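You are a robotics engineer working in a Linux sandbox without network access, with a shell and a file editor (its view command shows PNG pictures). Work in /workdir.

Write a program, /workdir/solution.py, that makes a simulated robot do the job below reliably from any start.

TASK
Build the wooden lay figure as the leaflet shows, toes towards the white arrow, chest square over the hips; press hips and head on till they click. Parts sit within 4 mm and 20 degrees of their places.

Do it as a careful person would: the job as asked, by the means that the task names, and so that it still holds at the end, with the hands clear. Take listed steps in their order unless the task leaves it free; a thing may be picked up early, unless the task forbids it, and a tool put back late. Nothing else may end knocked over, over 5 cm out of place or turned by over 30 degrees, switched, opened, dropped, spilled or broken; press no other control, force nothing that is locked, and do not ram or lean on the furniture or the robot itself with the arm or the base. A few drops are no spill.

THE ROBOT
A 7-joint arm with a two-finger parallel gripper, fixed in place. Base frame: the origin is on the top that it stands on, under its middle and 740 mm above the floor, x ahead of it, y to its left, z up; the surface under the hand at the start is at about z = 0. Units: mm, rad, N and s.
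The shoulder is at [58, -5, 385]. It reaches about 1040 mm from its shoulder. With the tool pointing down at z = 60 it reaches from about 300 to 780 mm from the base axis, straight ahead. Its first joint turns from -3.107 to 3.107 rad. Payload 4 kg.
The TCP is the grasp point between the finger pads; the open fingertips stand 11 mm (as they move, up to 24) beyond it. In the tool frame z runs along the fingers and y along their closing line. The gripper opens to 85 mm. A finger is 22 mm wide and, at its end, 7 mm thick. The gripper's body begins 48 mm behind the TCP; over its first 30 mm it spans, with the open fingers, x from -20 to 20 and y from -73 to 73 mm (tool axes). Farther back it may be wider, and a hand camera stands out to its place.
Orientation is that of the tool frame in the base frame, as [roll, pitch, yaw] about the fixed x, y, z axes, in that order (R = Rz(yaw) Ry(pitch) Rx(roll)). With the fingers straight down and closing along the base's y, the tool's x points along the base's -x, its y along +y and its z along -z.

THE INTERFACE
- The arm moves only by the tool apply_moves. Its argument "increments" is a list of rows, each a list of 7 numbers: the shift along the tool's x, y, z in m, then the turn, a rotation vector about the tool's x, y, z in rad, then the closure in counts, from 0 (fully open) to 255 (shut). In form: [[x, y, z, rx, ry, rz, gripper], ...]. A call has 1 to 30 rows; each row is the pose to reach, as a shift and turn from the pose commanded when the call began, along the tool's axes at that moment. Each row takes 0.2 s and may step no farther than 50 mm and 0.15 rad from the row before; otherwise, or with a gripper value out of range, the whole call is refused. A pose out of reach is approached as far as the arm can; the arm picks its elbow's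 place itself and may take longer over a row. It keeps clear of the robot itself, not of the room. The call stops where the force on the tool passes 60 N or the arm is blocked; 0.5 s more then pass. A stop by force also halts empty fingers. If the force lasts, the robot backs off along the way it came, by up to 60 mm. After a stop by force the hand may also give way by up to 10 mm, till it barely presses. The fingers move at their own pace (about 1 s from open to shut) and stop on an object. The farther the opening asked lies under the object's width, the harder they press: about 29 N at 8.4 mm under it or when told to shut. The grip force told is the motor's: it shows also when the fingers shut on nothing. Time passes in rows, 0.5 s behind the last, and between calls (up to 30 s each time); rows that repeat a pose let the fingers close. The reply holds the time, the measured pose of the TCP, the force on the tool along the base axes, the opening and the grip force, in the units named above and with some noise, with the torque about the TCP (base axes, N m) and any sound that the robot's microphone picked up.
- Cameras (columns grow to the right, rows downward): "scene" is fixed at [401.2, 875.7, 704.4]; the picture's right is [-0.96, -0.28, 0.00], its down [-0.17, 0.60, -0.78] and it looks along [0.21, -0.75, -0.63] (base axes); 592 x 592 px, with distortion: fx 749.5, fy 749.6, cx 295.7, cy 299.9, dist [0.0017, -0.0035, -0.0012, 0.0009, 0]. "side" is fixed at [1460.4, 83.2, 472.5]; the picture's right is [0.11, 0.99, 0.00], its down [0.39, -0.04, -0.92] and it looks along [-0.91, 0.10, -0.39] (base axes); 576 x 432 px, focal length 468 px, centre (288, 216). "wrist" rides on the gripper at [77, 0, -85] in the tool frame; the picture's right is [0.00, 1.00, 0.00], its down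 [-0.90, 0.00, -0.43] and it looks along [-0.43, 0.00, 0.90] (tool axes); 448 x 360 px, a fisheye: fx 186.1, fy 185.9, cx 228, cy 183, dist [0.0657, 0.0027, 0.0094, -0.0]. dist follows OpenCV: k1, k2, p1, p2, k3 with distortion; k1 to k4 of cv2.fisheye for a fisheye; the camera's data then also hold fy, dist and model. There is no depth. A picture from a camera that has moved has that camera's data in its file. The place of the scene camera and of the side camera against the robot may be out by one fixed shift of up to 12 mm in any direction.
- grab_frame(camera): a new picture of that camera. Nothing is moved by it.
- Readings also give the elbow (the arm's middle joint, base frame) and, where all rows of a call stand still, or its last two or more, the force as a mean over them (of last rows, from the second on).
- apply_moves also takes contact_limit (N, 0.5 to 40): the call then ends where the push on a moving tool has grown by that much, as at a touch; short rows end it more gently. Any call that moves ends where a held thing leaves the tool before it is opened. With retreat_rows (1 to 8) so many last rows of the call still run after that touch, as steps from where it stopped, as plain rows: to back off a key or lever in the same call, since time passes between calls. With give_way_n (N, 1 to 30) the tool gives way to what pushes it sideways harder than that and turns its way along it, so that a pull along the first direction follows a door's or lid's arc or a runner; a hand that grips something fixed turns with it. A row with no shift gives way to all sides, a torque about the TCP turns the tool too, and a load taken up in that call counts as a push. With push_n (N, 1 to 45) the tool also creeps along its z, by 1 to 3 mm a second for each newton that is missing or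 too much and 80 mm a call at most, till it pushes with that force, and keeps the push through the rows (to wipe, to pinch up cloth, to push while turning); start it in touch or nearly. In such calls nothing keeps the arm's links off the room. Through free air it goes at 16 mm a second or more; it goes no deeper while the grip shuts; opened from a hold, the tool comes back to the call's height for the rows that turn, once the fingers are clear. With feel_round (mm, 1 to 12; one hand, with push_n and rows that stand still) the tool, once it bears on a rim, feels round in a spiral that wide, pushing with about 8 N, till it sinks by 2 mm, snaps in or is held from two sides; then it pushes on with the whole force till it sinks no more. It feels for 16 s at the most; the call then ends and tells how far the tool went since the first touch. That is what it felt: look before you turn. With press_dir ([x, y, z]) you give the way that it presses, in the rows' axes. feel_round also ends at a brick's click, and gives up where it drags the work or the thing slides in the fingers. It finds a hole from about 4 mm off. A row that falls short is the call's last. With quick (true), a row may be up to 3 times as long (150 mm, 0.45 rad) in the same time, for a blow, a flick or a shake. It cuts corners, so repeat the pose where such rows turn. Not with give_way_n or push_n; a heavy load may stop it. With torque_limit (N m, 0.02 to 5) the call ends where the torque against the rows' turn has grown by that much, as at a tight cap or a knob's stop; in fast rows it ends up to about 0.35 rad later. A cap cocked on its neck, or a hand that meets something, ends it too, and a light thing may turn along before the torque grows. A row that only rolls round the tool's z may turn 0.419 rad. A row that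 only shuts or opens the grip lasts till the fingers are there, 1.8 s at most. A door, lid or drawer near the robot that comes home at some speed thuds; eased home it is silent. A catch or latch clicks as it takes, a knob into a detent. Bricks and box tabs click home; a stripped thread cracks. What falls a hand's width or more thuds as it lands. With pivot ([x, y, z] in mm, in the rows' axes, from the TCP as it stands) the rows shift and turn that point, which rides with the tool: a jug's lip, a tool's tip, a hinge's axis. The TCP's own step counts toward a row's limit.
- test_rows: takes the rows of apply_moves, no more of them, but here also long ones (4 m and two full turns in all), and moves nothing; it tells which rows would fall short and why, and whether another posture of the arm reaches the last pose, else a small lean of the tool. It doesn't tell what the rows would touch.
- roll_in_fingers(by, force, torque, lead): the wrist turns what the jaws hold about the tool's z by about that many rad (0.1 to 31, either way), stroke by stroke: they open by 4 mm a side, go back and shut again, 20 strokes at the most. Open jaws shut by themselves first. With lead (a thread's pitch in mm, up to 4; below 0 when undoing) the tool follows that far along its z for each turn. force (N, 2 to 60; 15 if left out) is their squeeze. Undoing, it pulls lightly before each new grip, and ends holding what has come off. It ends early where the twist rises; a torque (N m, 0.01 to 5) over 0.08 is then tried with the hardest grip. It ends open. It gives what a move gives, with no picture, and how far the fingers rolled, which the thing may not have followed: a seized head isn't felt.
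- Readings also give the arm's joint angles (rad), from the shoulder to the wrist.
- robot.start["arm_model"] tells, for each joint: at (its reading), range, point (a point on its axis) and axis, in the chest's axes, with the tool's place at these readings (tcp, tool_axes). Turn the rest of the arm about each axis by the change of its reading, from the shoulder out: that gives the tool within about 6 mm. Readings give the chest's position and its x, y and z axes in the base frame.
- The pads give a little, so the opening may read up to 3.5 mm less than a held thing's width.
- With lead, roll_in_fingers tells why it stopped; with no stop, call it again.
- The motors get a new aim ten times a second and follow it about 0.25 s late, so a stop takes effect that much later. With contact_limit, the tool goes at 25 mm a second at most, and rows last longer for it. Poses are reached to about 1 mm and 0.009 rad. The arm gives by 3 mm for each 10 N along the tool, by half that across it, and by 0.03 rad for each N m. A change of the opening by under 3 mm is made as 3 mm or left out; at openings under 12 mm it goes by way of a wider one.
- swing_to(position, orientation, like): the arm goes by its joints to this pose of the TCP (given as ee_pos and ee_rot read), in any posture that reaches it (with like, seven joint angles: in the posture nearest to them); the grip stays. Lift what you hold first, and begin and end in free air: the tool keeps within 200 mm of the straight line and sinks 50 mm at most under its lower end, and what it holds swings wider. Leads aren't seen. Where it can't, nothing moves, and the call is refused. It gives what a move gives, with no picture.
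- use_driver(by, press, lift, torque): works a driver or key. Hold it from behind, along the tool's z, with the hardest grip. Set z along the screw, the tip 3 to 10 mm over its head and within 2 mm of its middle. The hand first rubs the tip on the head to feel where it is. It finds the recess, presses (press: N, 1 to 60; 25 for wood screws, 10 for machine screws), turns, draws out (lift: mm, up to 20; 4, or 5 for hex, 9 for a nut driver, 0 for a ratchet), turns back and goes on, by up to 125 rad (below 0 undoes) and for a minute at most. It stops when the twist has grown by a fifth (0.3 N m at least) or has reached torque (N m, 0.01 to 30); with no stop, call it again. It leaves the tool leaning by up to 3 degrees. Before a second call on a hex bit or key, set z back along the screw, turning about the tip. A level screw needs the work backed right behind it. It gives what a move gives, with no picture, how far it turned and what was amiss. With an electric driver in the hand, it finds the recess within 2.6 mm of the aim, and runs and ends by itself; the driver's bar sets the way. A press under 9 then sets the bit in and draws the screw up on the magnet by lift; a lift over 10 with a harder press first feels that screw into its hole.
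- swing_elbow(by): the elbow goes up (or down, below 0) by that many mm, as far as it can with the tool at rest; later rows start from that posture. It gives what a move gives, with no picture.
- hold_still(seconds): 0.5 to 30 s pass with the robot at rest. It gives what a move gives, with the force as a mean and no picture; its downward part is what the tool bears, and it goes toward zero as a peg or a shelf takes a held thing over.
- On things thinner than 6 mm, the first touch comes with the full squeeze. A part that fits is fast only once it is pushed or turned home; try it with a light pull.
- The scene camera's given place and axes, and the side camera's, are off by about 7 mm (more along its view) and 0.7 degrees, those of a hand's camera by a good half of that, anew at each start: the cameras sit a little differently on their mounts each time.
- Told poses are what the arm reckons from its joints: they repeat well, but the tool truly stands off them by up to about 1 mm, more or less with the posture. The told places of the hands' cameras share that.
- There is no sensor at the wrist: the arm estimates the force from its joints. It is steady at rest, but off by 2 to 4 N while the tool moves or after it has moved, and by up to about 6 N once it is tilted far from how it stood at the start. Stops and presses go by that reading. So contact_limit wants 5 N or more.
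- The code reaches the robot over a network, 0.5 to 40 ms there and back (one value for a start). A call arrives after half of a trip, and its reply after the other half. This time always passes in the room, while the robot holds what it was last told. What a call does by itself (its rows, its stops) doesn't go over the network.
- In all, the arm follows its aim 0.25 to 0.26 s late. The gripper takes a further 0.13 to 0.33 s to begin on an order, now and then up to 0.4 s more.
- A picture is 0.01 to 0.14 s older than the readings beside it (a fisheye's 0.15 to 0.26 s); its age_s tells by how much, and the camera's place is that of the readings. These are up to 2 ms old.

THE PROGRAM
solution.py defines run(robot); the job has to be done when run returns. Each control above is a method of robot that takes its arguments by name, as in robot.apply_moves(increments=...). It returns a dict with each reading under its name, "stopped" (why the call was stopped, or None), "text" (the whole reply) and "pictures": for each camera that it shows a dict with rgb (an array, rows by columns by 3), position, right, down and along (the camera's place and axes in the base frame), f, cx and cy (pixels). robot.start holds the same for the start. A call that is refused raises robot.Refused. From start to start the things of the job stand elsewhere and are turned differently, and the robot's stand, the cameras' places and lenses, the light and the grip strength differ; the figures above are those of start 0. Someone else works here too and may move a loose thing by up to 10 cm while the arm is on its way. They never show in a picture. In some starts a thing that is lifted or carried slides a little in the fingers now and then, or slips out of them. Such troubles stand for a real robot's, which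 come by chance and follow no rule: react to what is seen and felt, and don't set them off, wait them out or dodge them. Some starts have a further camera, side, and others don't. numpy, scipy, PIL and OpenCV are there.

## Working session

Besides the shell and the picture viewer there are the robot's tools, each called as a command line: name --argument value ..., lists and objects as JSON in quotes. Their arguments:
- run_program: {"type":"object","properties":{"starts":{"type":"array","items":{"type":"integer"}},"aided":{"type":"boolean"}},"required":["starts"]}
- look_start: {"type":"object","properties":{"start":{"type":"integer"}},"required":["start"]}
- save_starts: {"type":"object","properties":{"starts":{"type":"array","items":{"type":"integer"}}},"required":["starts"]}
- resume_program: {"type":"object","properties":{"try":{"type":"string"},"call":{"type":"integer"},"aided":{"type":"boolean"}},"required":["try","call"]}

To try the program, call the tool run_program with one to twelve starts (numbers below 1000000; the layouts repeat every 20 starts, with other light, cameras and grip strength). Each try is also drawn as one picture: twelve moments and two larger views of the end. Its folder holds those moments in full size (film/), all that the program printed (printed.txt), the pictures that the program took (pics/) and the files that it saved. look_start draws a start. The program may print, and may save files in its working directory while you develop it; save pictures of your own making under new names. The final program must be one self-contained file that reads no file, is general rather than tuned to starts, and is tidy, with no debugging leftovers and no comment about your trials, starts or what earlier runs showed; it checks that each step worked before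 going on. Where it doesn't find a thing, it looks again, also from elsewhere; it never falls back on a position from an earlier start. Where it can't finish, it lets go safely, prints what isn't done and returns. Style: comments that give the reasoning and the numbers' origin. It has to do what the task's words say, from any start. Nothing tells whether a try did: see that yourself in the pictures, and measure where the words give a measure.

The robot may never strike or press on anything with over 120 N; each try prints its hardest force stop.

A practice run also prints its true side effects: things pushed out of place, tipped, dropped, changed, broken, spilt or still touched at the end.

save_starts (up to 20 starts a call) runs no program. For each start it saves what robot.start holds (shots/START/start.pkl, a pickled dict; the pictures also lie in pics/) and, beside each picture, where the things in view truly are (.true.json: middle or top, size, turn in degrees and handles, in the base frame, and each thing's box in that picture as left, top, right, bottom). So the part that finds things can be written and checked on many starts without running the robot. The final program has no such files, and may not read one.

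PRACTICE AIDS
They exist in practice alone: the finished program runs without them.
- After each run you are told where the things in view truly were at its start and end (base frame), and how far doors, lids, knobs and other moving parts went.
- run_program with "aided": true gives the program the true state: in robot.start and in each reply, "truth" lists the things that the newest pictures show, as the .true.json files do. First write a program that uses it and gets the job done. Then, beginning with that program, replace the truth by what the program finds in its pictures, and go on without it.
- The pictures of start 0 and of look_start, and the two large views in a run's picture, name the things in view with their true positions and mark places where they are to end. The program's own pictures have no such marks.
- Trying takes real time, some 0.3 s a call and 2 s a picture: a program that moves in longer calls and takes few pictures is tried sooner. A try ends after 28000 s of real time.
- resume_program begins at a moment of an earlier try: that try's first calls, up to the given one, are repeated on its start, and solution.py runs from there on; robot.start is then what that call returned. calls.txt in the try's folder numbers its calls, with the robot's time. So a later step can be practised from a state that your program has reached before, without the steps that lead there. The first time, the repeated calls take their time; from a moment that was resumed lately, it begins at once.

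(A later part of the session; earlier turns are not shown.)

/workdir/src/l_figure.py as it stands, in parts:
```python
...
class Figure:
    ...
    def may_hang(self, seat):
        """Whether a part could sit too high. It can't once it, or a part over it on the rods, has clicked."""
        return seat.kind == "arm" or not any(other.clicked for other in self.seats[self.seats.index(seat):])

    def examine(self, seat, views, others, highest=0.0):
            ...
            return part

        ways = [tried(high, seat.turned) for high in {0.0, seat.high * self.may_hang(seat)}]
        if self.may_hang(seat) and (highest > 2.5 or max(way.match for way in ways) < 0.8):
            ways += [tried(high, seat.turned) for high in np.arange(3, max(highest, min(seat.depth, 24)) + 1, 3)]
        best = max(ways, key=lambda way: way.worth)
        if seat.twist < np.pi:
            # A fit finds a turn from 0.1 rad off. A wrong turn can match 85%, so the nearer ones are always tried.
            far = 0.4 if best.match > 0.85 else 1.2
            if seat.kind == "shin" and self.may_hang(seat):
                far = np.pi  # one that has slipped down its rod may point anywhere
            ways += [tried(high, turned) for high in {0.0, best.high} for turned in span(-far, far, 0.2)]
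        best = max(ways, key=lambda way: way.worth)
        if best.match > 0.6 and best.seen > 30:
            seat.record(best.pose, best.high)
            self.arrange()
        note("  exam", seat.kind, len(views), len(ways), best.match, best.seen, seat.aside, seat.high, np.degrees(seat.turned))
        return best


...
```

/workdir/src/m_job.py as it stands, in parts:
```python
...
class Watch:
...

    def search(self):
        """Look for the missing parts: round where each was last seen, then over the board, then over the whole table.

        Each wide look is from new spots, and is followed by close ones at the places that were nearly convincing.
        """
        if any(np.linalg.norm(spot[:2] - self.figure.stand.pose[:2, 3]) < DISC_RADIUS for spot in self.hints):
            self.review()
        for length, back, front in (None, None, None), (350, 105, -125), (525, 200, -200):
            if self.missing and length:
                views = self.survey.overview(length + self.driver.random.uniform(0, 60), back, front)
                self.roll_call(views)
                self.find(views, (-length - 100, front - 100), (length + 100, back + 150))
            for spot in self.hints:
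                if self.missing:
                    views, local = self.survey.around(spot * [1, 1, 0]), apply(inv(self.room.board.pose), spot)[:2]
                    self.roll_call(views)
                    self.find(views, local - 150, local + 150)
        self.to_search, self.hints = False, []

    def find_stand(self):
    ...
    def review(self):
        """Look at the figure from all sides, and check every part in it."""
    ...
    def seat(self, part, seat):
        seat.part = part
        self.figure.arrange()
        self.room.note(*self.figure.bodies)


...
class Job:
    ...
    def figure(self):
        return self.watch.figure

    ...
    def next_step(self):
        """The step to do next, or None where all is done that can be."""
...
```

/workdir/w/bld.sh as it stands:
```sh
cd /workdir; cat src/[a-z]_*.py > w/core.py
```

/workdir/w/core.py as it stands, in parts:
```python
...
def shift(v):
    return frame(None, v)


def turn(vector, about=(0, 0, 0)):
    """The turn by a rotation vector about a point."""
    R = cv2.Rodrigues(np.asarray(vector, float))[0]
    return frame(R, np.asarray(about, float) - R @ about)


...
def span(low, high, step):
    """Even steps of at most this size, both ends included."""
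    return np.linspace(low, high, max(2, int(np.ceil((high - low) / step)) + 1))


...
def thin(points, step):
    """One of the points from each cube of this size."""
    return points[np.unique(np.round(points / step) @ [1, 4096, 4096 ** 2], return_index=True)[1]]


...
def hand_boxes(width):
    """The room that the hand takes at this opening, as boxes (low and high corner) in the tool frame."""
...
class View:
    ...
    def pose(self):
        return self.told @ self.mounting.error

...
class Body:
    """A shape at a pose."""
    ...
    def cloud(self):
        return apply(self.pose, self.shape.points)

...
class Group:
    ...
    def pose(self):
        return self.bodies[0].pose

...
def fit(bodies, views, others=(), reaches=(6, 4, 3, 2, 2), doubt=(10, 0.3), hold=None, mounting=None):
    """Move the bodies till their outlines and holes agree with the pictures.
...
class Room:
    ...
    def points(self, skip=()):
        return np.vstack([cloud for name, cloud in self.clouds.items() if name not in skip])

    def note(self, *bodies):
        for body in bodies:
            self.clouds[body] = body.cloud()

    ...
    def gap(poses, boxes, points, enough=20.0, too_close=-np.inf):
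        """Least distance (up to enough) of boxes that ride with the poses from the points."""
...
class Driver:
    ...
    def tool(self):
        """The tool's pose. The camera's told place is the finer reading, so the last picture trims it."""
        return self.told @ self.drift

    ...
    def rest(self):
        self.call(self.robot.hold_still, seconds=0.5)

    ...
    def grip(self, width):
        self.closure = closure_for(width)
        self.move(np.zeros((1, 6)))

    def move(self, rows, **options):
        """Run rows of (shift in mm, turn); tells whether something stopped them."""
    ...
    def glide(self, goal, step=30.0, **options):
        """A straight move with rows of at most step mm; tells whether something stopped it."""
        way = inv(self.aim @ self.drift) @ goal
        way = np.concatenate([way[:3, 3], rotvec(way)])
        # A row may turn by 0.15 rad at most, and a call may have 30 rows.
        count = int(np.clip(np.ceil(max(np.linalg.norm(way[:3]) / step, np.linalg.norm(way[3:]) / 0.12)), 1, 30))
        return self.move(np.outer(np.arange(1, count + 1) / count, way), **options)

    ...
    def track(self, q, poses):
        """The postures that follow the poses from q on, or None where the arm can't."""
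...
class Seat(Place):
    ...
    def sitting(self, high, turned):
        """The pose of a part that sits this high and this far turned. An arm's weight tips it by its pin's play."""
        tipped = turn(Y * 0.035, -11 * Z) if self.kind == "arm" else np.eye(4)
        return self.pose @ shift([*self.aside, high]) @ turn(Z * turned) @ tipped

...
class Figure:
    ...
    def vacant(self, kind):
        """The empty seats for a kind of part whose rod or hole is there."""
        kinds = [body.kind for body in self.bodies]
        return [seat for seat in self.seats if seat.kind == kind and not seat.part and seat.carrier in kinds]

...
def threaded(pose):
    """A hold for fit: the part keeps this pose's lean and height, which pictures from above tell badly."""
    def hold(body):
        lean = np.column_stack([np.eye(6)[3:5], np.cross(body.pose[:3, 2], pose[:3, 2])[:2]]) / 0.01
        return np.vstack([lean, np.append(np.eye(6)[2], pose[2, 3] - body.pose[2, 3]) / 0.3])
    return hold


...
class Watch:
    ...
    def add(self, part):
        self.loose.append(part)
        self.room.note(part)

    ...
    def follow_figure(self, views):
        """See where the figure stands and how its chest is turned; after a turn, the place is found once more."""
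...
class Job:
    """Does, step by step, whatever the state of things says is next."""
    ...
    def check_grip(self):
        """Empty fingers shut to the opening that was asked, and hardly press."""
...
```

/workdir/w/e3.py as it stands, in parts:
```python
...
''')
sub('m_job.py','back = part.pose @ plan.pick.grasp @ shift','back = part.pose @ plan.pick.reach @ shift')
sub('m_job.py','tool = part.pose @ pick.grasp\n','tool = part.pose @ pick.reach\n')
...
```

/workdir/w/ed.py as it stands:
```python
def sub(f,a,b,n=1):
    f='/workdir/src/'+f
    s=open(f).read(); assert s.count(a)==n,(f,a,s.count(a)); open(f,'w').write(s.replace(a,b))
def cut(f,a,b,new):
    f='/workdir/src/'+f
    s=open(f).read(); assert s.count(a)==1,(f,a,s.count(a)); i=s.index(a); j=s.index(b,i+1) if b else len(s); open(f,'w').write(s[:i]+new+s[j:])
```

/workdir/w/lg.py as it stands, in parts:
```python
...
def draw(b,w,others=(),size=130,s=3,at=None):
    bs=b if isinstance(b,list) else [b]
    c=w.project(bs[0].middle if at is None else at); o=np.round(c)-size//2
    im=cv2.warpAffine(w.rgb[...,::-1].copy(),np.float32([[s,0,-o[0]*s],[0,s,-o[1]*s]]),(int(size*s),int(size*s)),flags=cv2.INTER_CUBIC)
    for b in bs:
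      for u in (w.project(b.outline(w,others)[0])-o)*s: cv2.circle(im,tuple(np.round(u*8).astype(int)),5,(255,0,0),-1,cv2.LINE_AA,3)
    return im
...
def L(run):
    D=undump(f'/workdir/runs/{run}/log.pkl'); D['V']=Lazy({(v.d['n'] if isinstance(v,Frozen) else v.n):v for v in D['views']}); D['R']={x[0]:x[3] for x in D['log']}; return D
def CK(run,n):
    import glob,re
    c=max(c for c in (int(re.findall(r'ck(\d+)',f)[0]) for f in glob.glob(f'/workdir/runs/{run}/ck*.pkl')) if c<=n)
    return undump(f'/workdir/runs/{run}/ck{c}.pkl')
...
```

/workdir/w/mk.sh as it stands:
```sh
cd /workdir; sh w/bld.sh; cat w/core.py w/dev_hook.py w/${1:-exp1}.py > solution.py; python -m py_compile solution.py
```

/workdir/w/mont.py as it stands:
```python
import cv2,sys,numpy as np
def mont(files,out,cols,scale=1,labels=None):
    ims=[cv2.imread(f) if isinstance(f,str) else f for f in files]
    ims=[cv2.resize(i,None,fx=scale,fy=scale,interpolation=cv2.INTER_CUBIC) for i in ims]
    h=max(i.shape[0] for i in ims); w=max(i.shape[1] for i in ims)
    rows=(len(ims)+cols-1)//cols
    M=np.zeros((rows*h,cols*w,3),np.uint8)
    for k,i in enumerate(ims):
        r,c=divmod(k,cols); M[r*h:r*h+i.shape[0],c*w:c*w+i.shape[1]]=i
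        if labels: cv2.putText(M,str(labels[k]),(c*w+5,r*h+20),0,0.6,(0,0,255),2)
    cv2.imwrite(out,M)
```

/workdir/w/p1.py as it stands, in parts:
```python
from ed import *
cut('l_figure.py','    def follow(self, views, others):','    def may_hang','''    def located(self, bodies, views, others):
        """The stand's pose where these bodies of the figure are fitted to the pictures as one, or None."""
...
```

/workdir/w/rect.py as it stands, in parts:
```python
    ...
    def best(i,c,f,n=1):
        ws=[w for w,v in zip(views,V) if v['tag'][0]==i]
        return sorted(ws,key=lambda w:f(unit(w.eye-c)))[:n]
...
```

```bash
cd /workdir; export OMP_NUM_THREADS=1 OPENBLAS_NUM_THREADS=1; cp -r src bak/src_044
cat > w/e.py <<'E'
from ed import *
sub('l_figure.py',"""            far = 0.4 if best.match > 0.85 else 1.2
            if seat.kind == "shin" and self.may_hang(seat):
                far = np.pi  # one that has slipped down its rod may point anywhere
""","""            far = 0.4 if best.match > 0.85 else np.pi / 2
            if seat.kind == "shin" and self.may_hang(seat):
                far = np.pi  # one that has slipped down its rod may point anywhere
""")
sub('m_job.py',"""        self.to_search, self.hints = False, []
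""","""        # What is nowhere on the table may have dropped into the figure.
        self.to_search, self.to_review, self.hints = False, self.to_review or bool(self.missing), []
""")
E
cd w; python e.py; cd ..; sh w/bld.sh
cat > w/r199.py <<'E'
from lg import *
run='044_start199'
D=L(run); j=CK(run,487); V=D['V']
views=[V[n] for n in sorted(V.keys()) if 487<n<=511]
print(len(views))
w=j.watch; w.survey.circle=lambda *a: views
t=time.time(); w.review(); print(time.time()-t,[p.kind for p in w.missing],[(s.kind,round(np.degrees(s.turned)),s.high) for s in j.figure.filled])
st=j.next_step(); print(st)
E
cd w; python r199.py 2>&1 | tail -20; grep -n "def span" -A6 ../src/a_head.py; grep -n "def alike" -A12 ../src/*.py
```

```text
6
10.990132093429565 ['chest'] [('shin', 3, 0.0), ('shin', -1, 0.0), ('thigh', 0, 0.0), ('thigh', 0, 0.0), ('hips', 0, 0.0), ('ball', 0, 0.0)]
<bound method Watch.search of <lg.Watch object at 0x7f4ff09d0b90>>
99:def span(low, high, step):
100-    """Even steps of at most this size, both ends included."""
101-    return np.linspace(low, high, max(2, int(np.ceil((high - low) / step)) + 1))
102-
103-
104-def box_points(low, high, step):
105-    """Points on the faces of an upright box."""
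../src/d_shape.py:193:def alike(kind):
../src/d_shape.py-194-    """The turns that leave a part looking the same."""
../src/d_shape.py-195-    return [spin @ twin for spin in spins(kind) for twin in twins(kind)]
../src/d_shape.py-196-
../src/d_shape.py-197-
../src/d_shape.py-198-def nearest_alike(kind, pose, model):
../src/d_shape.py-199-    """Of the poses that put a part just where this pose does, the one most like the model."""
../src/d_shape.py-200-    poses = [pose @ twin for twin in twins(kind)]
../src/d_shape.py-201-    if kind in ROUND:
../src/d_shape.py-202-        poses = [axes(model[:3, 1], T[:3, 2], T[:3, 3]) for T in poses]
../src/d_shape.py-203-    return max(poses, key=lambda T: np.sum(T[:3, :3] * model[:3, :3]))
../src/d_shape.py-204-
../src/d_shape.py-205-
```

```bash
cd /workdir; export OMP_NUM_THREADS=1 OPENBLAS_NUM_THREADS=1; cat w/dev_hook.py | head -60; tail -5 runs/044_start199/printed.txt; cat > w/r199.py <<'E'
from lg import *
run='044_start199'
D=L(run); j=CK(run,487); V=D['V']
views=[V[n] for n in sorted(V.keys()) if 487<n<=511]
w=j.watch; f=j.figure; s=f.chest
w.follow_figure(views)
others=w.bodies
res=[]
for high in (0,3,6,9,12,18,24):
  for turned in span(-np.pi/2,np.pi/2,0.2):
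    p=Body('chest',s.sitting(high,turned)); m=fit([p],views,others,(4,3,2,2),(0.6,0.1),threaded(p.pose))[0]
    res.append((m,high,turned,p.seen,p))
res.sort(key=lambda r:-r[0])
for r in res[:6]: print(np.round(r[:4],2))
p=res[0][4]
cv2.imwrite('a.png',np.vstack([np.hstack([draw(p,v,others,size=130,s=3) for v in views[:3]]),np.hstack([draw(p,v,others,size=130,s=3) for v in views[3:6]])]))
E
cd w; python r199.py
```

```text
import pickle, time, traceback, io, os
np.set_printoptions(suppress=True, precision=2, linewidth=200)
NOTES=[]
def note(*a):
    NOTES.append(' '.join(str(np.round(x,2)) if isinstance(x,(float,np.ndarray,np.floating)) else str(x) for x in a))
    with open('notes.txt','a') as f: f.write('%d %s\n'%(Rec.me.n if Rec.me else 0,NOTES[-1]))
def gap6(a,b):
    return b[:3,3]-a[:3,3], np.degrees(rotvec(b@inv(a)))
def extra(r):
    std=('clock','ee_','force','mean force','ft_t','gripper_','joint','elbow','chest')
    return ' | '.join(l for l in r['text'].split('\n') if not l.startswith(std))
class Rec:
    me=None
    def __init__(s,robot,n=0): s.r=robot; s.start=robot.start; s.Refused=robot.Refused; s.n=n; s.log=[]; s.t=0; Rec.me=s
    def __getattr__(s,name):
        f=getattr(s.r,name)
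        def g(**k):
            s.n+=1; t=time.time()
            r=f(**k); s.t+=time.time()-t
            s.log.append((s.n,name,k,{a:b for a,b in r.items() if a not in('pictures',)}))
            return r
        return g
class Pk(pickle.Pickler):
    def persistent_id(s,o):
        if isinstance(o,type) and globals().get(o.__name__) is o and o.__module__==View.__module__: return ('c',o.__name__)
        if isinstance(o,Shape): return ('s',[k for k,v in SHAPES.items() if v is o][0])
        if isinstance(o,Rec): return ('r',0)
class Un(pickle.Unpickler):
    def persistent_load(s,p): return globals()[p[1]] if p[0]=='c' else SHAPES[p[1]] if p[0]=='s' else Rec.me
def _get(s):
    d=dict(s.__dict__); d.update(field=None,lab=None); d['rgb']=cv2.imencode('.png',s.rgb)[1]; return d
def _set(s,d):
    s.__dict__.update(d); s.rgb=cv2.imdecode(d['rgb'],1)
    s.lab=cv2.GaussianBlur(cv2.cvtColor(s.rgb.astype(np.float32)/255,cv2.COLOR_RGB2Lab),(0,0),0.6)*np.float32([1,2,2])
View.__getstate__,View.__setstate__=_get,_set
def dump(o,f):
    with open(f,'wb') as h: Pk(h,4).dump(o)
def undump(f): return Un(open(f,'rb')).load()
ALLVIEWS=[]
def _cp(s):
    o=View.__new__(View); o.__dict__.update(s.__dict__); return o
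View.__copy__=_cp
class Frozen:
    def __init__(s,d): s.d=d
    def thaw(s):
        o=View.__new__(View); _set(o,s.d); return o
_look=Driver.look
def look(s,camera='wrist'):
    v=_look(s,camera); v.n=Rec.me.n; ALLVIEWS.append(Frozen(_get(v))); return v
Driver.look=look
def blockers(d,t,w,skip=()):
    o=[(getattr(k,'kind',k),round(float(d.room.gap(t,swept(w),c)),1)) for k,c in d.room.clouds.items() if k not in skip]
    return ' '.join('%s:%s'%x for x in o if x[1]<6)+' floor:%.1f'%d.room.floor_gap(t,swept(w))
def desc(p):
    if not p: return 'NONE'
    g=p.put.place.poses[p.put.index]
    return 'c%.1f(%.1f %.1f) L%d,%d d%d o%.0f-%.0f'%(p.cost,p.pick.cost,p.put.cost,np.degrees(angle((p.part.pose@p.pick.reach)[:3,2],-Z)),np.degrees(angle((g@p.pick.grasp)[:3,2],-Z)),p.put.drop,p.pick.opening,p.pick.width)+("" if np.allclose(p.pick.reach,p.pick.grasp) else "skew%d"%np.degrees(np.linalg.norm(rotvec(inv(p.pick.reach)@p.pick.grasp))))
Setback: the chest is nowhere to be seen.
Setback: the chest is nowhere to be seen.
Setback: the robot refused a swing (it found no way there; nothing moved).
Not done: chest not put on; arm not put on; arm not put on; head not put on.
2179 1791
[  0.54   0.    -0.2  460.  ]
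[  0.53   0.     0.2  460.  ]
[  0.53   0.    -0.39 461.  ]
[  0.52   0.     0.   460.  ]
[  0.44   0.     1.57 457.  ]
[  0.43   0.     0.39 447.  ]
```

View /workdir/w/a.png

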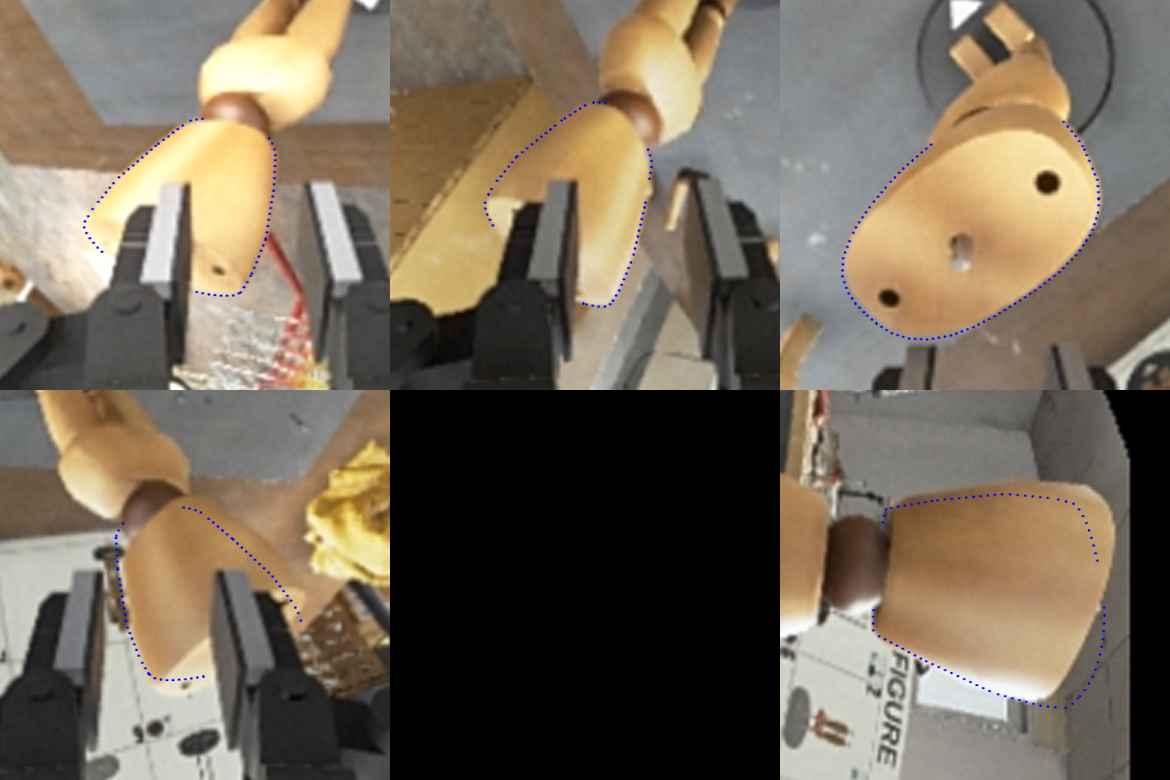

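```bash
cd /workdir; cat src/g_drive.py; cat src/f_room.py
```

```text
# --------------------------------------------------------------------------
# Moving
# --------------------------------------------------------------------------

def closure_for(width):
    """The closure in counts that gives this opening: 0 is 85 mm, 255 is shut."""
    return int(np.clip(round((85.1 - width) / 0.332), 0, 255))


class Driver:
    """Moves the arm clear of what the room holds, works the fingers and takes pictures."""

    CLEAR = 10.0  # mm kept round the hand and its load on the way between places

    def __init__(self, robot):
        self.robot, self.reading = robot, robot.start
        self.kin = Kinematics(robot.start)
        self.room = Room(self.kin)
        self.mountings = {camera: Mounting() for camera in ("wrist", "scene")}
        self.closure, self.clicked, self.random = 0, False, np.random.default_rng(0)
        self.load = None  # the held part, with its pose in the tool frame
        self.view = None  # the wrist camera's last picture
        self.aim, self.drift = self.told, np.eye(4)

    @property
    def joints(self):
        return np.array(self.reading["joint angles"], float)

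    @property
    def width(self):
        return float(self.reading["gripper_width"])

    @property
    def told(self):
        return frame(Rotation.from_euler("xyz", self.reading["ee_rot"]).as_matrix(), self.reading["ee_pos"])

    @property
    def tool(self):
        """The tool's pose. The camera's told place is the finer reading, so the last picture trims it."""
        return self.told @ self.drift

    def clearance(self, poses, points, enough=20.0, too_close=-np.inf):
        """Least distance (up to enough) of the hand and its load at these poses from the points and the table."""
        solids = [(poses, hand_boxes(self.width))]
        if self.load:
            solids.append((poses @ self.load.pose, self.load.shape.boxes))
        for solid in solids:
            enough = min(enough, self.room.floor_gap(*solid))
            if enough > too_close:
                enough = self.room.gap(*solid, points, enough, too_close)
        return enough

    def call(self, control, **arguments):
        """Work one of the robot's controls; keep the readings, and whether a click was heard."""
        self.reading = control(**arguments)
        self.clicked |= bool(re.search(r"^heard:.*(click|snap)", self.reading["text"], re.MULTILINE))

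    def rest(self):
        self.call(self.robot.hold_still, seconds=0.5)

    def look(self, camera="wrist"):
        """A picture, after a rest that is longer than a picture's age."""
        self.rest()
        picture = self.robot.grab_frame(camera=camera)["pictures"][camera]
        if camera != "wrist":
            return View(picture, self.mountings[camera])
        self.mountings[camera].tell(inv(self.told) @ told_place(picture))
        self.view = View(picture, self.mountings[camera], self.width)
        self.drift = inv(self.told) @ self.view.tool
        if self.load:
            self.view.carried = [Body(self.load.kind, self.view.tool @ self.load.pose)]
        return self.view

    def grip(self, width):
        self.closure = closure_for(width)
        self.move(np.zeros((1, 6)))

    def move(self, rows, **options):
        """Run rows of (shift in mm, turn); tells whether something stopped them."""
        increments = [[*map(float, row[:3] / 1000), *map(float, row[3:]), self.closure] for row in rows]
        self.call(self.robot.apply_moves, increments=increments, **options)
        stopped = self.reading["stopped"] is not None
        self.aim = self.aim @ frame(turn(rows[-1][3:])[:3, :3], rows[-1][:3])
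        # Rows count from the commanded pose, which the arm follows in steps of 1 mm and 0.009 rad.
        # Keeping track of it saves adding that error twice; after a stop it is no longer known.
        miss = inv(self.aim) @ self.told
        if stopped or "push_n" in options or np.linalg.norm(miss[:3, 3]) > 2.5 or np.linalg.norm(rotvec(miss)) > 0.025:
            self.aim = self.told
        return stopped

    def glide(self, goal, step=30.0, **options):
        """A straight move with rows of at most step mm; tells whether something stopped it."""
        way = inv(self.aim @ self.drift) @ goal
        way = np.concatenate([way[:3, 3], rotvec(way)])
        # A row may turn by 0.15 rad at most, and a call may have 30 rows.
        count = int(np.clip(np.ceil(max(np.linalg.norm(way[:3]) / step, np.linalg.norm(way[3:]) / 0.12)), 1, 30))
        return self.move(np.outer(np.arange(1, count + 1) / count, way), **options)

    def nudge(self, offset, **options):
        """A straight move by this offset (base axes) from where the tool is aimed."""
        return self.glide(shift(offset) @ self.aim @ self.drift, **options)

    def push_down(self, most, far=6.5):
        """Press with a growing force till a click is heard, the force is most or the tool sank far; then ease off.

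        The arm gives twice as much along the tool as across it, so a leaning tool has to aim
        that much more along itself, or it would shove the loose stand aside.
        """
        start, idle = self.told, self.reading["force"][2]
        way = np.append(unit(-start[2, :3] * [1, 1, 2]), np.zeros(3))
        sent = sunk = 0.0
        while not self.clicked and self.reading["force"][2] - idle < most and sunk < far and sent < 16:
            self.move([way])
            sent, sunk = sent + 1, (inv(start) @ self.told)[:3, 3] @ way[:3]
            note("  push", sent, sunk, self.reading["force"][2] - idle, self.clicked)
        self.move([-(sent - sunk + 0.3) * way])
        self.aim = self.told

    def get_clear(self):
        """Rise gently till hand and arm are clear of everything, as a route needs them to be."""
        points = self.room.points()
        for _ in range(6):
            gap = min(self.clearance(self.tool, points), self.room.arm_gap(self.joints, points))
            if gap > 3 or self.nudge(20 * Z, contact_limit=10):
                return

    def can_glide(self, ways, points, margin):
        """Whether the straight moves (from, to) are clear, and the arm can follow the first."""
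        poses = np.array([between(*way, share) for way in ways for share in (0.2, 0.4, 0.7, 1)])
        if self.clearance(poses, points, margin + 1, margin) <= margin:
            return False
        postures = self.track(self.joints, poses[[1, 3]])
        return postures is not None and self.room.arm_gap(postures, points) > 8

    def track(self, q, poses):
        """The postures that follow the poses from q on, or None where the arm can't."""
        postures = []
        for goal in poses:
            found, arrived = self.kin.solve(goal, q)
            if not arrived[0] or np.abs(found[0] - q).max() > 1.0:
                return None
            q = found[0]
            postures.append(q)
        return np.array(postures)

    def free(self, a, b, points, margin):
        """Whether the swing from posture a to b is clear."""
        ends = self.kin.forward([a, (a + b) / 2, b])[0]
        way = np.linalg.norm(np.diff(ends[:, :3, 3], axis=0), axis=1).sum()
        q = np.linspace(a, b, int(max(way / 12, np.abs(a - b).max() / 0.08)) + 2)
        return (self.room.arm_gap(q, points) > margin
                and self.clearance(self.kin.forward(q)[0], points, margin + 1, margin) > margin)

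    def route(self, goal, detours=0):
        """Postures to swing through to reach the posture goal: straight, or over what is in the way.

        Failing that, so many detours by way of a random posture are tried.
        """
        points, ends = self.room.points(), np.array([self.joints, goal])
        poses = self.kin.forward(ends)[0]
        # An end that is itself close to something sets the margin for the leg that touches it.
        margins = [min(self.CLEAR, 0.7 * self.clearance(T, points)) for T in poses]
        margins[0] = min(margins[0], 0.7 * self.room.arm_gap(self.joints, points))  # the arm picks its elbow itself
        if margins[1] < 0.3:
            return None
        if min(margins) > 0.6 * self.CLEAR and self.free(*ends, points, min(margins)):
            return [goal]
        ups, downs, margin = [[ends[0]]], [[goal]], min(self.CLEAR, 1.4 * max(margins))
        for height in sorted({*(poses[:, 2, 3].max() + 40, poses[:, 2, 3].min() + 60), 200, 290, 380, 470}):
            up, down = (self.climb(q, T, height, points, own) for q, T, own in zip(ends, poses, margins))
            if up and down and self.free(up[-1], down[-1], points, margin):
                return up[1:] + down[::-1]
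            ups.append(up or ups[-1]), downs.append(down or downs[-1])
        # A swing that folds the wrist over dips on its way; leaning the shoulder back at half way lifts it.
        for _ in range(detours):
            up, down = (legs[self.random.integers(len(legs))] for legs in (ups, downs))
            over = (up[-1] + down[-1]) / 2 + self.random.normal(-0.4 * np.eye(7)[1], 0.3)
            if self.kin.strain(over) < 2 and all(self.free(leg[-1], over, points, margin) for leg in (up, down)):
                return up[1:] + [over] + down[::-1]
        return None

    def climb(self, q, T, height, points, margin):
        """A clear way from posture q up to a TCP height: straight up, slanting, or first out from under something."""
        rise = height - T[2, 3]
        if rise < 5:
            return [q]
        inward = -unit(T[:3, 3] * [1, 1, 0])
        ways = [[way / way[2] * rise] for way in (Z, Z + 0.6 * inward, Z - 0.5 * T[:3, 2], Z - 0.6 * inward)]
        asides = [far * heading(k * np.pi / 4) for far in (30, 70) for k in range(8)]
        ways += [[aside, aside + rise * Z] for aside in asides]
        for way in ways:
            leg = [q]
            for a, b in zip([0 * Z] + way, way):
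                end = self.track(leg[-1], [shift(a + (b - a) * s) @ T for s in (0.33, 0.67, 1)])
                if end is None or not self.free(leg[-1], end[-1], points, margin):
                    break
                leg.append(end[-1])
            else:
                return leg
        return None

    def swing(self, route):
        """Swing through the postures, in steps that keep well within a swing's limits (200 mm aside, 50 down)."""
        for goal in route:
            begin = self.joints
            if np.abs(goal - begin).max() < 0.004:
                continue
            for count in range(int(np.ceil(np.abs(goal - begin).max() / 1.3)), 30):
                q = np.linspace(begin, goal, 2 * count + 1)
                spots = self.kin.forward(q)[0][:, :3, 3]
                bow = spots[1::2] - (spots[:-1:2] + spots[2::2]) / 2
                if np.linalg.norm(bow, axis=1).max() < 100 and bow[:, 2].min() > -30:
                    break
            for posture in q[2::2]:
                self.swing_to(posture)

    def swing_to(self, posture):
        """One swing; where the robot refuses it, the same way in halves."""
        T = self.kin.forward(posture)[0][0]
        try:
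            self.call(self.robot.swing_to, position=T[:3, 3].tolist(), orientation=roll_pitch_yaw(T),
                      like=posture.tolist())
        except self.robot.Refused as refusal:
            if np.abs(posture - self.joints).max() < 0.15:
                self.kin.refused.append(posture)
                raise Trouble(f"the robot refused a swing ({refusal})") from None
            self.swing_to((self.joints + posture) / 2)
            self.swing_to(posture)
        self.aim = T
        if self.reading["stopped"] or np.linalg.norm(self.tool[:3, 3] - T[:3, 3]) > 10:
            self.aim = self.told
            raise Trouble(f"a swing ended early ({self.reading['stopped']})")

    def effort(self, q):
        """What speaks against postures: the way there, and their strain."""
        return 0.3 * np.abs(q - self.joints) @ [1.5, 1.5, 0.7, 1, 0.6, 0.8, 0.4] + self.kin.strain(q)

    def go_to_any(self, choices, tries=12):
        """Swing to the best of the (cost, tool pose) choices that is clear and in reach; tells if one was."""
        self.get_clear()
        points, found = self.room.points(), []
        for cost, T in sorted(choices, key=lambda choice: choice[0]):
            if len(found) >= tries or (found and cost > min(found)[0]):
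                break
            if self.clearance(T, points, 20, self.CLEAR) > 1.5 * self.CLEAR:
                q = self.kin.postures(T)
                if len(q):
                    efforts = self.effort(q)
                    found.append((cost + efforts.min(), q[efforts.argmin()].tolist()))
        for _, q in sorted(found):
            route = self.route(np.array(q))
            if route:
                self.swing(route)
                return True
        return False


# --------------------------------------------------------------------------
# Keeping clear of things
# --------------------------------------------------------------------------

CUBE = grid([0, 1], [0, 1], [0, 1])


class Room:
    """What stands on the table, as clouds of points, and how far the robot is from it."""

    def __init__(self, kinematics):
        self.kin = kinematics
        # The robot's own mounting plate and mast.
        self.clouds = {"robot": np.vstack([box_points([-105, -175, 0], [115, 210, 105], 20),
                                           box_points([-95, 135, 105], [-45, 185, 900], 25)])}
        self.board = self.stand = None
        self.mishaps = []  # the tool's poses in the grasps that have failed

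    def ground(self, points, rim=0.0):
        """Height of the table, the board or the stand's disc under the points; rim widens the board."""
        points = np.asarray(points, float)
        if self.board is None:
            return np.full(points.shape[:-1], BOARD_TOP)
        local = apply(inv(self.board.pose), points)[..., :2]
        height = np.where((np.abs(local) < BOARD_HALF + rim).all(-1), BOARD_TOP, 0.0)
        on_disc = np.linalg.norm(points[..., :2] - self.stand.pose[:2, 3], axis=-1) < DISC_RADIUS
        return np.where(on_disc, DISC_TOP, height)

    def points(self, skip=()):
        return np.vstack([cloud for name, cloud in self.clouds.items() if name not in skip])

    def note(self, *bodies):
        for body in bodies:
            self.clouds[body] = body.cloud()

    def trim(self, name, body, margin):
        """Take from a cloud what lies within margin of the body, as seen from above."""
        cloud = self.clouds[name]
        self.clouds[name] = cloud[cKDTree(body.cloud()[:, :2]).query(cloud[:, :2])[0] > margin]

    @staticmethod
    def around(points, spots):
        """The points that a hand working at one of the spots could meet; far ones are thinned out."""
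        distance = cKDTree(spots).query(points)[0]
        return np.vstack([points[distance < 70], thin(points[(distance >= 70) & (distance < 290)], 5.0)])

    @staticmethod
    def gap(poses, boxes, points, enough=20.0, too_close=-np.inf):
        """Least distance (up to enough) of boxes that ride with the poses from the points."""
        least = enough
        low, high = boxes[:, 0].min(0) - enough, boxes[:, 1].max(0) + enough
        for T in np.reshape(poses, (-1, 4, 4)):
            local = (points - T[:3, 3]) @ T[:3, :3]
            local = local[((local > low) & (local < high)).all(1)]
            if len(local):
                least = min(least, box_gap(local, boxes).min())
            if least < too_close:
                break
        return least

    def floor_gaps(self, poses, boxes):
        """For each pose, the least height of the boxes' corners over the board or the table."""
        corners = (boxes[:, None, 0] + CUBE * (boxes[:, None, 1] - boxes[:, None, 0])).reshape(-1, 3)
        poses = np.reshape(poses, (-1, 4, 4))
        corners = corners @ poses[:, :3, :3].transpose(0, 2, 1) + poses[:, None, :3, 3]
        return (corners[..., 2] - self.ground(corners, 1.0)).min(1)

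    def floor_gap(self, poses, boxes):
        return self.floor_gaps(poses, boxes).min()

    def arm_gap(self, q, points):
        """Least distance of the links from the points and the table; they are 100 mm thick, and 82 at the hand."""
        T, joints, _ = self.kin.forward(q)
        chain = np.concatenate([joints[:, [1, 3, 5]], (T[:, :3, 3] - 175 * T[:, :3, 2])[:, None]], 1)
        steps = [(i, s) for i in range(3) for s in np.linspace(0, 1, 8)]
        spots = np.array([chain[:, i] + s * (chain[:, i + 1] - chain[:, i]) for i, s in steps])
        gaps = spots[..., 2] - BOARD_TOP
        tall = points[points[:, 2] > spots[..., 2].min() - 100]
        if len(tall):
            gaps = np.minimum(gaps, cKDTree(tall).query(spots)[0])
        return (gaps.min(1) - [50 - 9 * s * (i == 2) for i, s in steps]).min()
```

```bash
cd /workdir; export OMP_NUM_THREADS=1 OPENBLAS_NUM_THREADS=1
cat > w/e.py <<'E'
from ed import *
sub('m_job.py','''        # What is nowhere on the table may have dropped into the figure.
        self.to_search, self.to_review, self.hints = False, self.to_review or bool(self.missing), []
''','''        if self.missing:
            self.review()
''')
sub('m_job.py','''    def search(self):
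        """Look for the missing parts: round where each was last seen, then over the board, then over the whole table.

''','''    def search(self):
        """Look for the missing parts. One may have dropped into its seat, turned any way: the hand keeps off that."""
        seats = {seat for part in self.missing for seat in self.figure.vacant(part.kind)}
        for seat in seats:
            ways = [Body(seat.kind, seat.sitting(0, turned)) for turned in span(-np.pi, np.pi, 0.6)]
            self.room.clouds[seat] = thin(np.vstack([way.cloud() for way in ways]), 3.0)
        try:
            self.comb()
        finally:
            for seat in seats:
                del self.room.clouds[seat]
        self.to_search, self.hints = False, []

    def comb(self):
        """Look round where each missing part was last seen, then over the board, the whole table and the figure.

''')
E
cd w; python e.py; cd ..; sh w/bld.sh; sed -n '/def search/,/def find_stand/p' src/m_job.py; cat w/exp6.py; cat w/exp1.py
```

```text
    def search(self):
        """Look for the missing parts. One may have dropped into its seat, turned any way: the hand keeps off that."""
        seats = {seat for part in self.missing for seat in self.figure.vacant(part.kind)}
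        for seat in seats:
            ways = [Body(seat.kind, seat.sitting(0, turned)) for turned in span(-np.pi, np.pi, 0.6)]
            self.room.clouds[seat] = thin(np.vstack([way.cloud() for way in ways]), 3.0)
        try:
            self.comb()
        finally:
            for seat in seats:
                del self.room.clouds[seat]
        self.to_search, self.hints = False, []

    def comb(self):
        """Look round where each missing part was last seen, then over the board, the whole table and the figure.

        Each wide look is from new spots, and is followed by close ones at the places that were nearly convincing.
        """
        if any(np.linalg.norm(spot[:2] - self.figure.stand.pose[:2, 3]) < DISC_RADIUS for spot in self.hints):
            self.review()
        for length, back, front in (None, None, None), (350, 105, -125), (525, 200, -200):
            if self.missing and length:
                views = self.survey.overview(length + self.driver.random.uniform(0, 60), back, front)
                self.roll_call(views)
                self.find(views, (-length - 100, front - 100), (length + 100, back + 150))
            for spot in self.hints:
                if self.missing:
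                    views, local = self.survey.around(spot * [1, 1, 0]), apply(inv(self.room.board.pose), spot)[:2]
                    self.roll_call(views)
                    self.find(views, local - 150, local + 150)
        if self.missing:
            self.review()

    def find_stand(self):

# fault injection: first shin spun round on its rod; every other part dropped once near the figure or on the way
import random
RND=None; DONE=set()
def rnd(s):
    global RND
    if RND is None: RND=random.Random(int(abs(s.figure.stand.pose[0,3])*1000))
    return RND
def slip(s):
    d=s.driver; w=d.closure
    d.grip(s.grip_width+10); d.closure=w; d.move(np.zeros((1,6))); d.rest()
    s.check_grip()
_lower=Job.lower
def lower(s,seat,tool,drop):
    if seat.kind=='shin' and 'spin' not in DONE and len(s.figure.filled)==SPIN_AT:
        DONE.add('spin'); d=s.driver
        for a in (2.1,-2.1,1.6,-1.6,1.2,-1.2):
            T=shift(Z*(d.tool[2,3]-tool[2,3]))@tool
            way=[turn(Z*a*k/8,seat.pose[:3,3])@T for k in range(1,9)]
            other=np.sign(-seat.local[0,3])*np.pi/2
            if np.sign(a)==np.sign(other): continue
            if d.track(d.joints,way) is not None and d.room.gap(way,hand_boxes(d.width),d.room.points())>2:
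                for W in way: d.glide(W)
                note('INJECT spin',a); slip(s)
        note('INJECT no spin')
    _lower(s,seat,tool,drop)
Job.lower=lower
_aim=Job.take_aim
def take_aim(s,seat,index):
    key=(seat.kind,len(s.figure.filled))
    if key not in DONE and seat.kind in DROP and not (seat.kind=='shin' and len(s.figure.filled)==SPIN_AT):
        DONE.add(key); r=rnd(s); d=s.driver
        for _ in range(20):
            off=s.figure.stand.pose[:3,:3]@(heading(r.uniform(0,6.28))*r.uniform(35,70))
            T=shift(off)@d.tool; pts=d.room.points()
            if d.can_glide([(d.tool,T)],pts,4): break
        else: return _aim(s,seat,index)
        d.glide(T)
        low=apply(d.tool@s.in_hand,s.held.shape.hull)[:,2].min()
        for h in (low-40,low-70,low-100,low-140,low-180,0):
            if h>0 and d.can_glide([(d.tool,shift(-Z*h)@T)],pts,2): d.glide(shift(-Z*h)@T); break
        note('INJECT drop',seat.kind,off,low-h); slip(s)
    return _aim(s,seat,index)
Job.take_aim=take_aim
SPIN_AT=1
DROP=('chest','arm','head')

RESUME=None
CAP=1700
_next=Job.next_step
def next_step(s):
    if Rec.me.n>CAP: note('END cap'); return None
    step=_next(s)
    if not step: note('END')
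    elif s.figure: s.watch.survey.views=[]; dump(s,'ck%d.pkl'%Rec.me.n)
    return step
Job.next_step=next_step
def run(robot):
    t=time.time()
    if RESUME:
        robot=Rec(robot,RESUME[1]); job=undump('/workdir/runs/%s/ck%d.pkl'%RESUME); job.driver.reading=robot.start
    else:
        robot=Rec(robot); job=Job(robot)
    try:
        try: job.work()
        finally: job.finish()
    except Exception: traceback.print_exc()
    finally:
        dump(dict(job=job,log=robot.log,views=ALLVIEWS),'log.pkl'); print(round(time.time()-t),round(robot.t))

RESUME=None
CAP=1500
_next=Job.next_step
def next_step(s):
    if Rec.me.n>CAP: note('END cap'); return None
    step=_next(s)
    if not step: note('END')
    elif s.figure: s.watch.survey.views=[]; dump(s,'ck%d.pkl'%Rec.me.n)
    return step
Job.next_step=next_step
def run(robot):
    t=time.time()
    if RESUME:
        robot=Rec(robot,RESUME[1]); job=undump('/workdir/runs/%s/ck%d.pkl'%RESUME); job.driver.reading=robot.start
    else:
        robot=Rec(robot); job=Job(robot)
    try:
        try: job.work()
        finally: job.finish()
    except Exception: traceback.print_exc()
    finally:
        dump(dict(job=job,log=robot.log,views=ALLVIEWS),'log.pkl'); print(round(time.time()-t),round(robot.t))
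```

```bash
cd /workdir; export OMP_NUM_THREADS=1 OPENBLAS_NUM_THREADS=1
cat > w/exp8.py <<'E'

# fault injection: parts slip out while they are on their rods
DONE=set()
def slip(s):
    d=s.driver; w=d.closure
    d.grip(s.grip_width+10); d.closure=w; d.move(np.zeros((1,6))); d.rest()
    s.check_grip()
_lower=Job.lower
def lower(s,seat,tool,drop):
    if seat.kind in('thigh','ball','chest','arm') and seat.kind not in DONE:
        DONE.add(seat.kind); d=s.driver
        if seat.kind=='chest':
          for a in (1.15,-1.15,0.7,-0.7):
            T=shift(Z*(d.tool[2,3]-tool[2,3]))@tool
            way=[turn(Z*a*k/6,seat.pose[:3,3])@T for k in range(1,7)]
            if d.track(d.joints,way) is not None and d.room.gap(way,hand_boxes(d.width),d.room.points())>2:
                for W in way: d.glide(W)
                note('INJECT spin',a); break
        note('INJECT slip',seat.kind); slip(s)
    _lower(s,seat,tool,drop)
Job.lower=lower
E
cat w/exp1.py >> w/exp8.py; sh w/mk.sh exp8
```

```text
(no output)
```

run_program --starts '[199,183,190,191]' --aided true

```text
start 199: the program ran to its end; ended at 1446 s after 930 calls; force stops 0; side effects: none; picture: runs/045_start199/film.png
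truly, at the start (base frame, mm): figure shin middle [753.0, 71.0, 40.0], turned 57.0 degrees; figure thigh middle [698.0, -60.0, 37.0], turned 28.0 degrees; figure shin middle [566.0, -73.0, 40.0], turned -68.0 degrees; figure thigh middle [605.0, 293.0, 28.0], turned 104.0 degrees; figure waist ball middle [739.0, -37.0, 17.0], turned 124.0 degrees; figure chest middle [689.0, 126.0, 34.0], turned -150.0 degrees; figure arm middle [476.0, 373.0, 15.0], turned 15.0 degrees; figure arm middle [543.0, 370.0, 6.0], turned -142.0 degrees; figure hips middle [735.0, -196.0, 14.0], turned -130.0 degrees; figure head middle [391.0, 368.0, 21.0], turned 41.0 degrees; lay figure leaflet middle [382.0, -139.0, 133.0], turned 142.0 degrees; figure stand middle [562.0, 95.0, 80.0], turned 135.0 degrees; lay figure board middle [576.0, 110.0, 55.0], turned 135.0 degrees
truly, at the end (base frame, mm): figure shin middle [580.0, 93.0, 56.0], turned 135.0 degrees; figure thigh middle [573.0, 86.0, 115.0], turned -125.0 degrees; figure shin middle [561.0, 111.0, 56.0], turned 133.0 degrees; figure thigh middle [554.0, 104.0, 115.0], turned 148.0 degrees; figure waist ball middle [563.0, 95.0, 179.0], turned -95.0 degrees; figure chest middle [563.0, 95.0, 212.0], turned -44.0 degrees; figure arm middle [584.0, 74.0, 196.0], turned -45.0 degrees; figure arm middle [542.0, 115.0, 196.0], turned 135.0 degrees; figure hips middle [563.0, 95.0, 194.0], turned 135.0 degrees; figure head middle [563.0, 95.0, 260.0], turned 100.0 degrees; figure stand middle [563.0, 95.0, 80.0], turned 135.0 degrees; lay figure leaflet middle [382.0, -139.0, 133.0], turned 142.0 degrees; lay figure board middle [576.0, 110.0, 55.0], turned 135.0 degrees
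Setback: the thigh slipped out of the fingers.
Setback: the hips does not lie as was thought.
Setback: the hips does not lie as was thought.
Setback: the ball slipped out of the fingers.
Setback: the chest slipped out of the fingers.
Setback: the arm slipped out of the fingers.
Setback: the head slipped out of the fingers.
The figure is built.
1670 1397

start 183: the program ran to its end; ended at 1553 s after 1010 calls; force stops 0; side effects: none; picture: runs/045_start183/film.png
truly, at the start (base frame, mm): figure shin middle [409.0, 123.0, 40.0], turned -178.0 degrees; figure thigh middle [367.0, 101.0, 37.0], turned -73.0 degrees; figure shin middle [331.0, 266.0, 31.0], turned -74.0 degrees; figure thigh middle [354.0, 383.0, 37.0], turned 52.0 degrees; figure waist ball middle [488.0, 124.0, 17.0], turned 29.0 degrees; figure chest middle [584.0, 330.0, 34.0], turned 126.0 degrees; figure arm middle [510.0, 539.0, 16.0], turned -150.0 degrees; figure arm middle [382.0, 626.0, 15.0], turned -169.0 degrees; figure hips middle [626.0, 99.0, 16.0], turned -6.0 degrees; figure head middle [506.0, 610.0, 22.0], turned -2.0 degrees; lay figure leaflet middle [179.0, 372.0, 133.0], turned 86.0 degrees; figure stand middle [465.0, 370.0, 80.0], turned 90.0 degrees; lay figure board middle [485.0, 370.0, 55.0], turned 90.0 degrees
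truly, at the end (base frame, mm): figure shin middle [476.0, 357.0, 56.0], turned 88.0 degrees; figure thigh middle [465.0, 383.0, 115.0], turned 168.0 degrees; figure shin middle [476.0, 383.0, 56.0], turned 92.0 degrees; figure thigh middle [465.0, 357.0, 115.0], turned -76.0 degrees; figure waist ball middle [465.0, 370.0, 179.0], turned 173.0 degrees; figure chest middle [466.0, 370.0, 212.0], turned -89.0 degrees; figure arm middle [466.0, 340.0, 196.0], turned -88.0 degrees; figure arm middle [465.0, 399.0, 196.0], turned 90.0 degrees; figure hips middle [466.0, 370.0, 194.0], turned 91.0 degrees; figure head middle [465.0, 370.0, 260.0], turned -75.0 degrees; lay figure leaflet middle [179.0, 372.0, 133.0], turned 86.0 degrees; figure stand middle [466.0, 370.0, 80.0], turned 90.0 degrees; lay figure board middle [485.0, 370.0, 55.0], turned 90.0 degrees
Setback: the thigh slipped out of the fingers.
Setback: the hips slipped out of the fingers.
Setback: the ball slipped out of the fingers.
Setback: the chest slipped out of the fingers.
Setback: the arm slipped out of the fingers.
Setback: the arm does not lie as was thought.
The figure is built.
1805 1490

start 190: the program ran to its end; ended at 1565 s after 1010 calls; force stops 0; side effects: none; picture: runs/045_start190/film.png
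truly, at the start (base frame, mm): figure shin middle [661.0, 198.0, 9.0], turned -178.0 degrees; figure thigh middle [532.0, 176.0, 37.0], turned -12.0 degrees; figure shin middle [493.0, 507.0, 40.0], turned 121.0 degrees; figure thigh middle [632.0, 515.0, 28.0], turned -31.0 degrees; figure waist ball middle [582.0, 66.0, 17.0], turned -133.0 degrees; figure chest middle [566.0, 315.0, 34.0], turned -111.0 degrees; figure arm middle [381.0, 578.0, 15.0], turned 102.0 degrees; figure arm middle [465.0, 716.0, 6.0], turned -85.0 degrees; figure hips middle [386.0, 200.0, 19.0], turned 144.0 degrees; figure head middle [501.0, 665.0, 21.0], turned -161.0 degrees; yellow t-shirt middle [314.0, -101.0, 32.0], its own corners (two of the hem, then the upper outer ends) [[300.0, -16.0, 2.0], [318.0, -93.0, 1.0], [216.0, -149.0, 1.0], [388.0, -44.0, 1.0]], the middle of its top edge [287.0, -191.0, 2.0], 21% lying open
truly, at the end (base frame, mm): figure shin middle [477.0, 384.0, 56.0], turned 93.0 degrees; figure thigh middle [467.0, 358.0, 115.0], turned 17.0 degrees; figure shin middle [477.0, 358.0, 56.0], turned 93.0 degrees; figure thigh middle [466.0, 383.0, 115.0], turned 45.0 degrees; figure waist ball middle [467.0, 370.0, 179.0], turned -40.0 degrees; figure chest middle [467.0, 370.0, 212.0], turned -88.0 degrees; figure arm middle [466.0, 400.0, 196.0], turned 92.0 degrees; figure arm middle [467.0, 341.0, 196.0], turned -92.0 degrees; figure hips middle [467.0, 371.0, 194.0], turned 91.0 degrees; figure head middle [467.0, 371.0, 260.0], turned -90.0 degrees; lay figure leaflet middle [168.0, 370.0, 133.0], turned 78.0 degrees; figure stand middle [467.0, 371.0, 80.0], turned 91.0 degrees; lay figure board middle [484.0, 370.0, 55.0], turned 90.0 degrees
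Setback: the thigh slipped out of the fingers.
Setback: the ball slipped out of the fingers.
Setback: the chest slipped out of the fingers.
Setback: the arm slipped out of the fingers.
Setback: the arm does not lie as was thought.
Setback: the fingers did not get hold of the arm.
Setback: the arm does not lie as was thought.
Setback: the fingers did not get hold of the arm.
Setback: the arm does not lie as was thought.
The figure is built.
1821 1471

start 191: the program ran to its end; ended at 2499 s after 1491 calls; force stops 0; side effects: none; picture: runs/045_start191/film.png
truly, at the start (base frame, mm): figure shin middle [556.0, 218.0, 40.0], turned -78.0 degrees; figure thigh middle [367.0, 105.0, 37.0], turned -31.0 degrees; figure shin middle [268.0, 303.0, 9.0], turned -2.0 degrees; figure thigh middle [312.0, 438.0, 37.0], turned 124.0 degrees; figure waist ball middle [499.0, 122.0, 17.0], turned -85.0 degrees; figure chest middle [529.0, 493.0, 34.0], turned 177.0 degrees; figure arm middle [394.0, 620.0, 15.0], turned -41.0 degrees; figure arm middle [327.0, 675.0, 14.0], turned -45.0 degrees; figure hips middle [355.0, 269.0, 19.0], turned 107.0 degrees; figure head middle [486.0, 707.0, 21.0], turned -28.0 degrees; yellow t-shirt middle [264.0, -51.0, 32.0], its own corners (two of the hem, then the upper outer ends) [[250.0, 34.0, 2.0], [268.0, -43.0, 1.0], [166.0, -99.0, 1.0], [338.0, 6.0, 1.0]], the middle of its top edge [237.0, -141.0, 2.0], 21% lying open; figure stand middle [415.0, 420.0, 80.0], turned 90.0 degrees; lay figure board middle [435.0, 420.0, 55.0], turned 90.0 degrees
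truly, at the end (base frame, mm): figure shin middle [426.0, 407.0, 56.0], turned 86.0 degrees; figure thigh middle [415.0, 407.0, 115.0], turned -151.0 degrees; figure shin middle [426.0, 434.0, 56.0], turned 97.0 degrees; figure thigh middle [415.0, 433.0, 115.0], turned -86.0 degrees; figure waist ball middle [415.0, 420.0, 179.0], turned 166.0 degrees; figure chest middle [416.0, 420.0, 212.0], turned -89.0 degrees; figure arm middle [415.0, 391.0, 196.0], turned -94.0 degrees; figure arm middle [415.0, 450.0, 196.0], turned 90.0 degrees; figure hips middle [415.0, 420.0, 194.0], turned 89.0 degrees; figure head middle [415.0, 421.0, 263.0], turned -77.0 degrees; figure stand middle [415.0, 420.0, 80.0], turned 90.0 degrees
Setback: the thigh slipped out of the fingers.
Setback: the ball slipped out of the fingers.
Setback: the chest slipped out of the fingers.
Setback: the arm slipped out of the fingers.
Setback: the arm does not lie as was thought.
Setback: a swing ended early (the held thing left the tool; the commanded pose is now the measured one).
Setback: the arm slipped out of the fingers.
Setback: there is no way to take the arm.
Setback: there is no way to take the arm.
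Setback: there is no way to take the arm.
Setback: there is no way to take the arm.
The figure is built.
2703 2084
```

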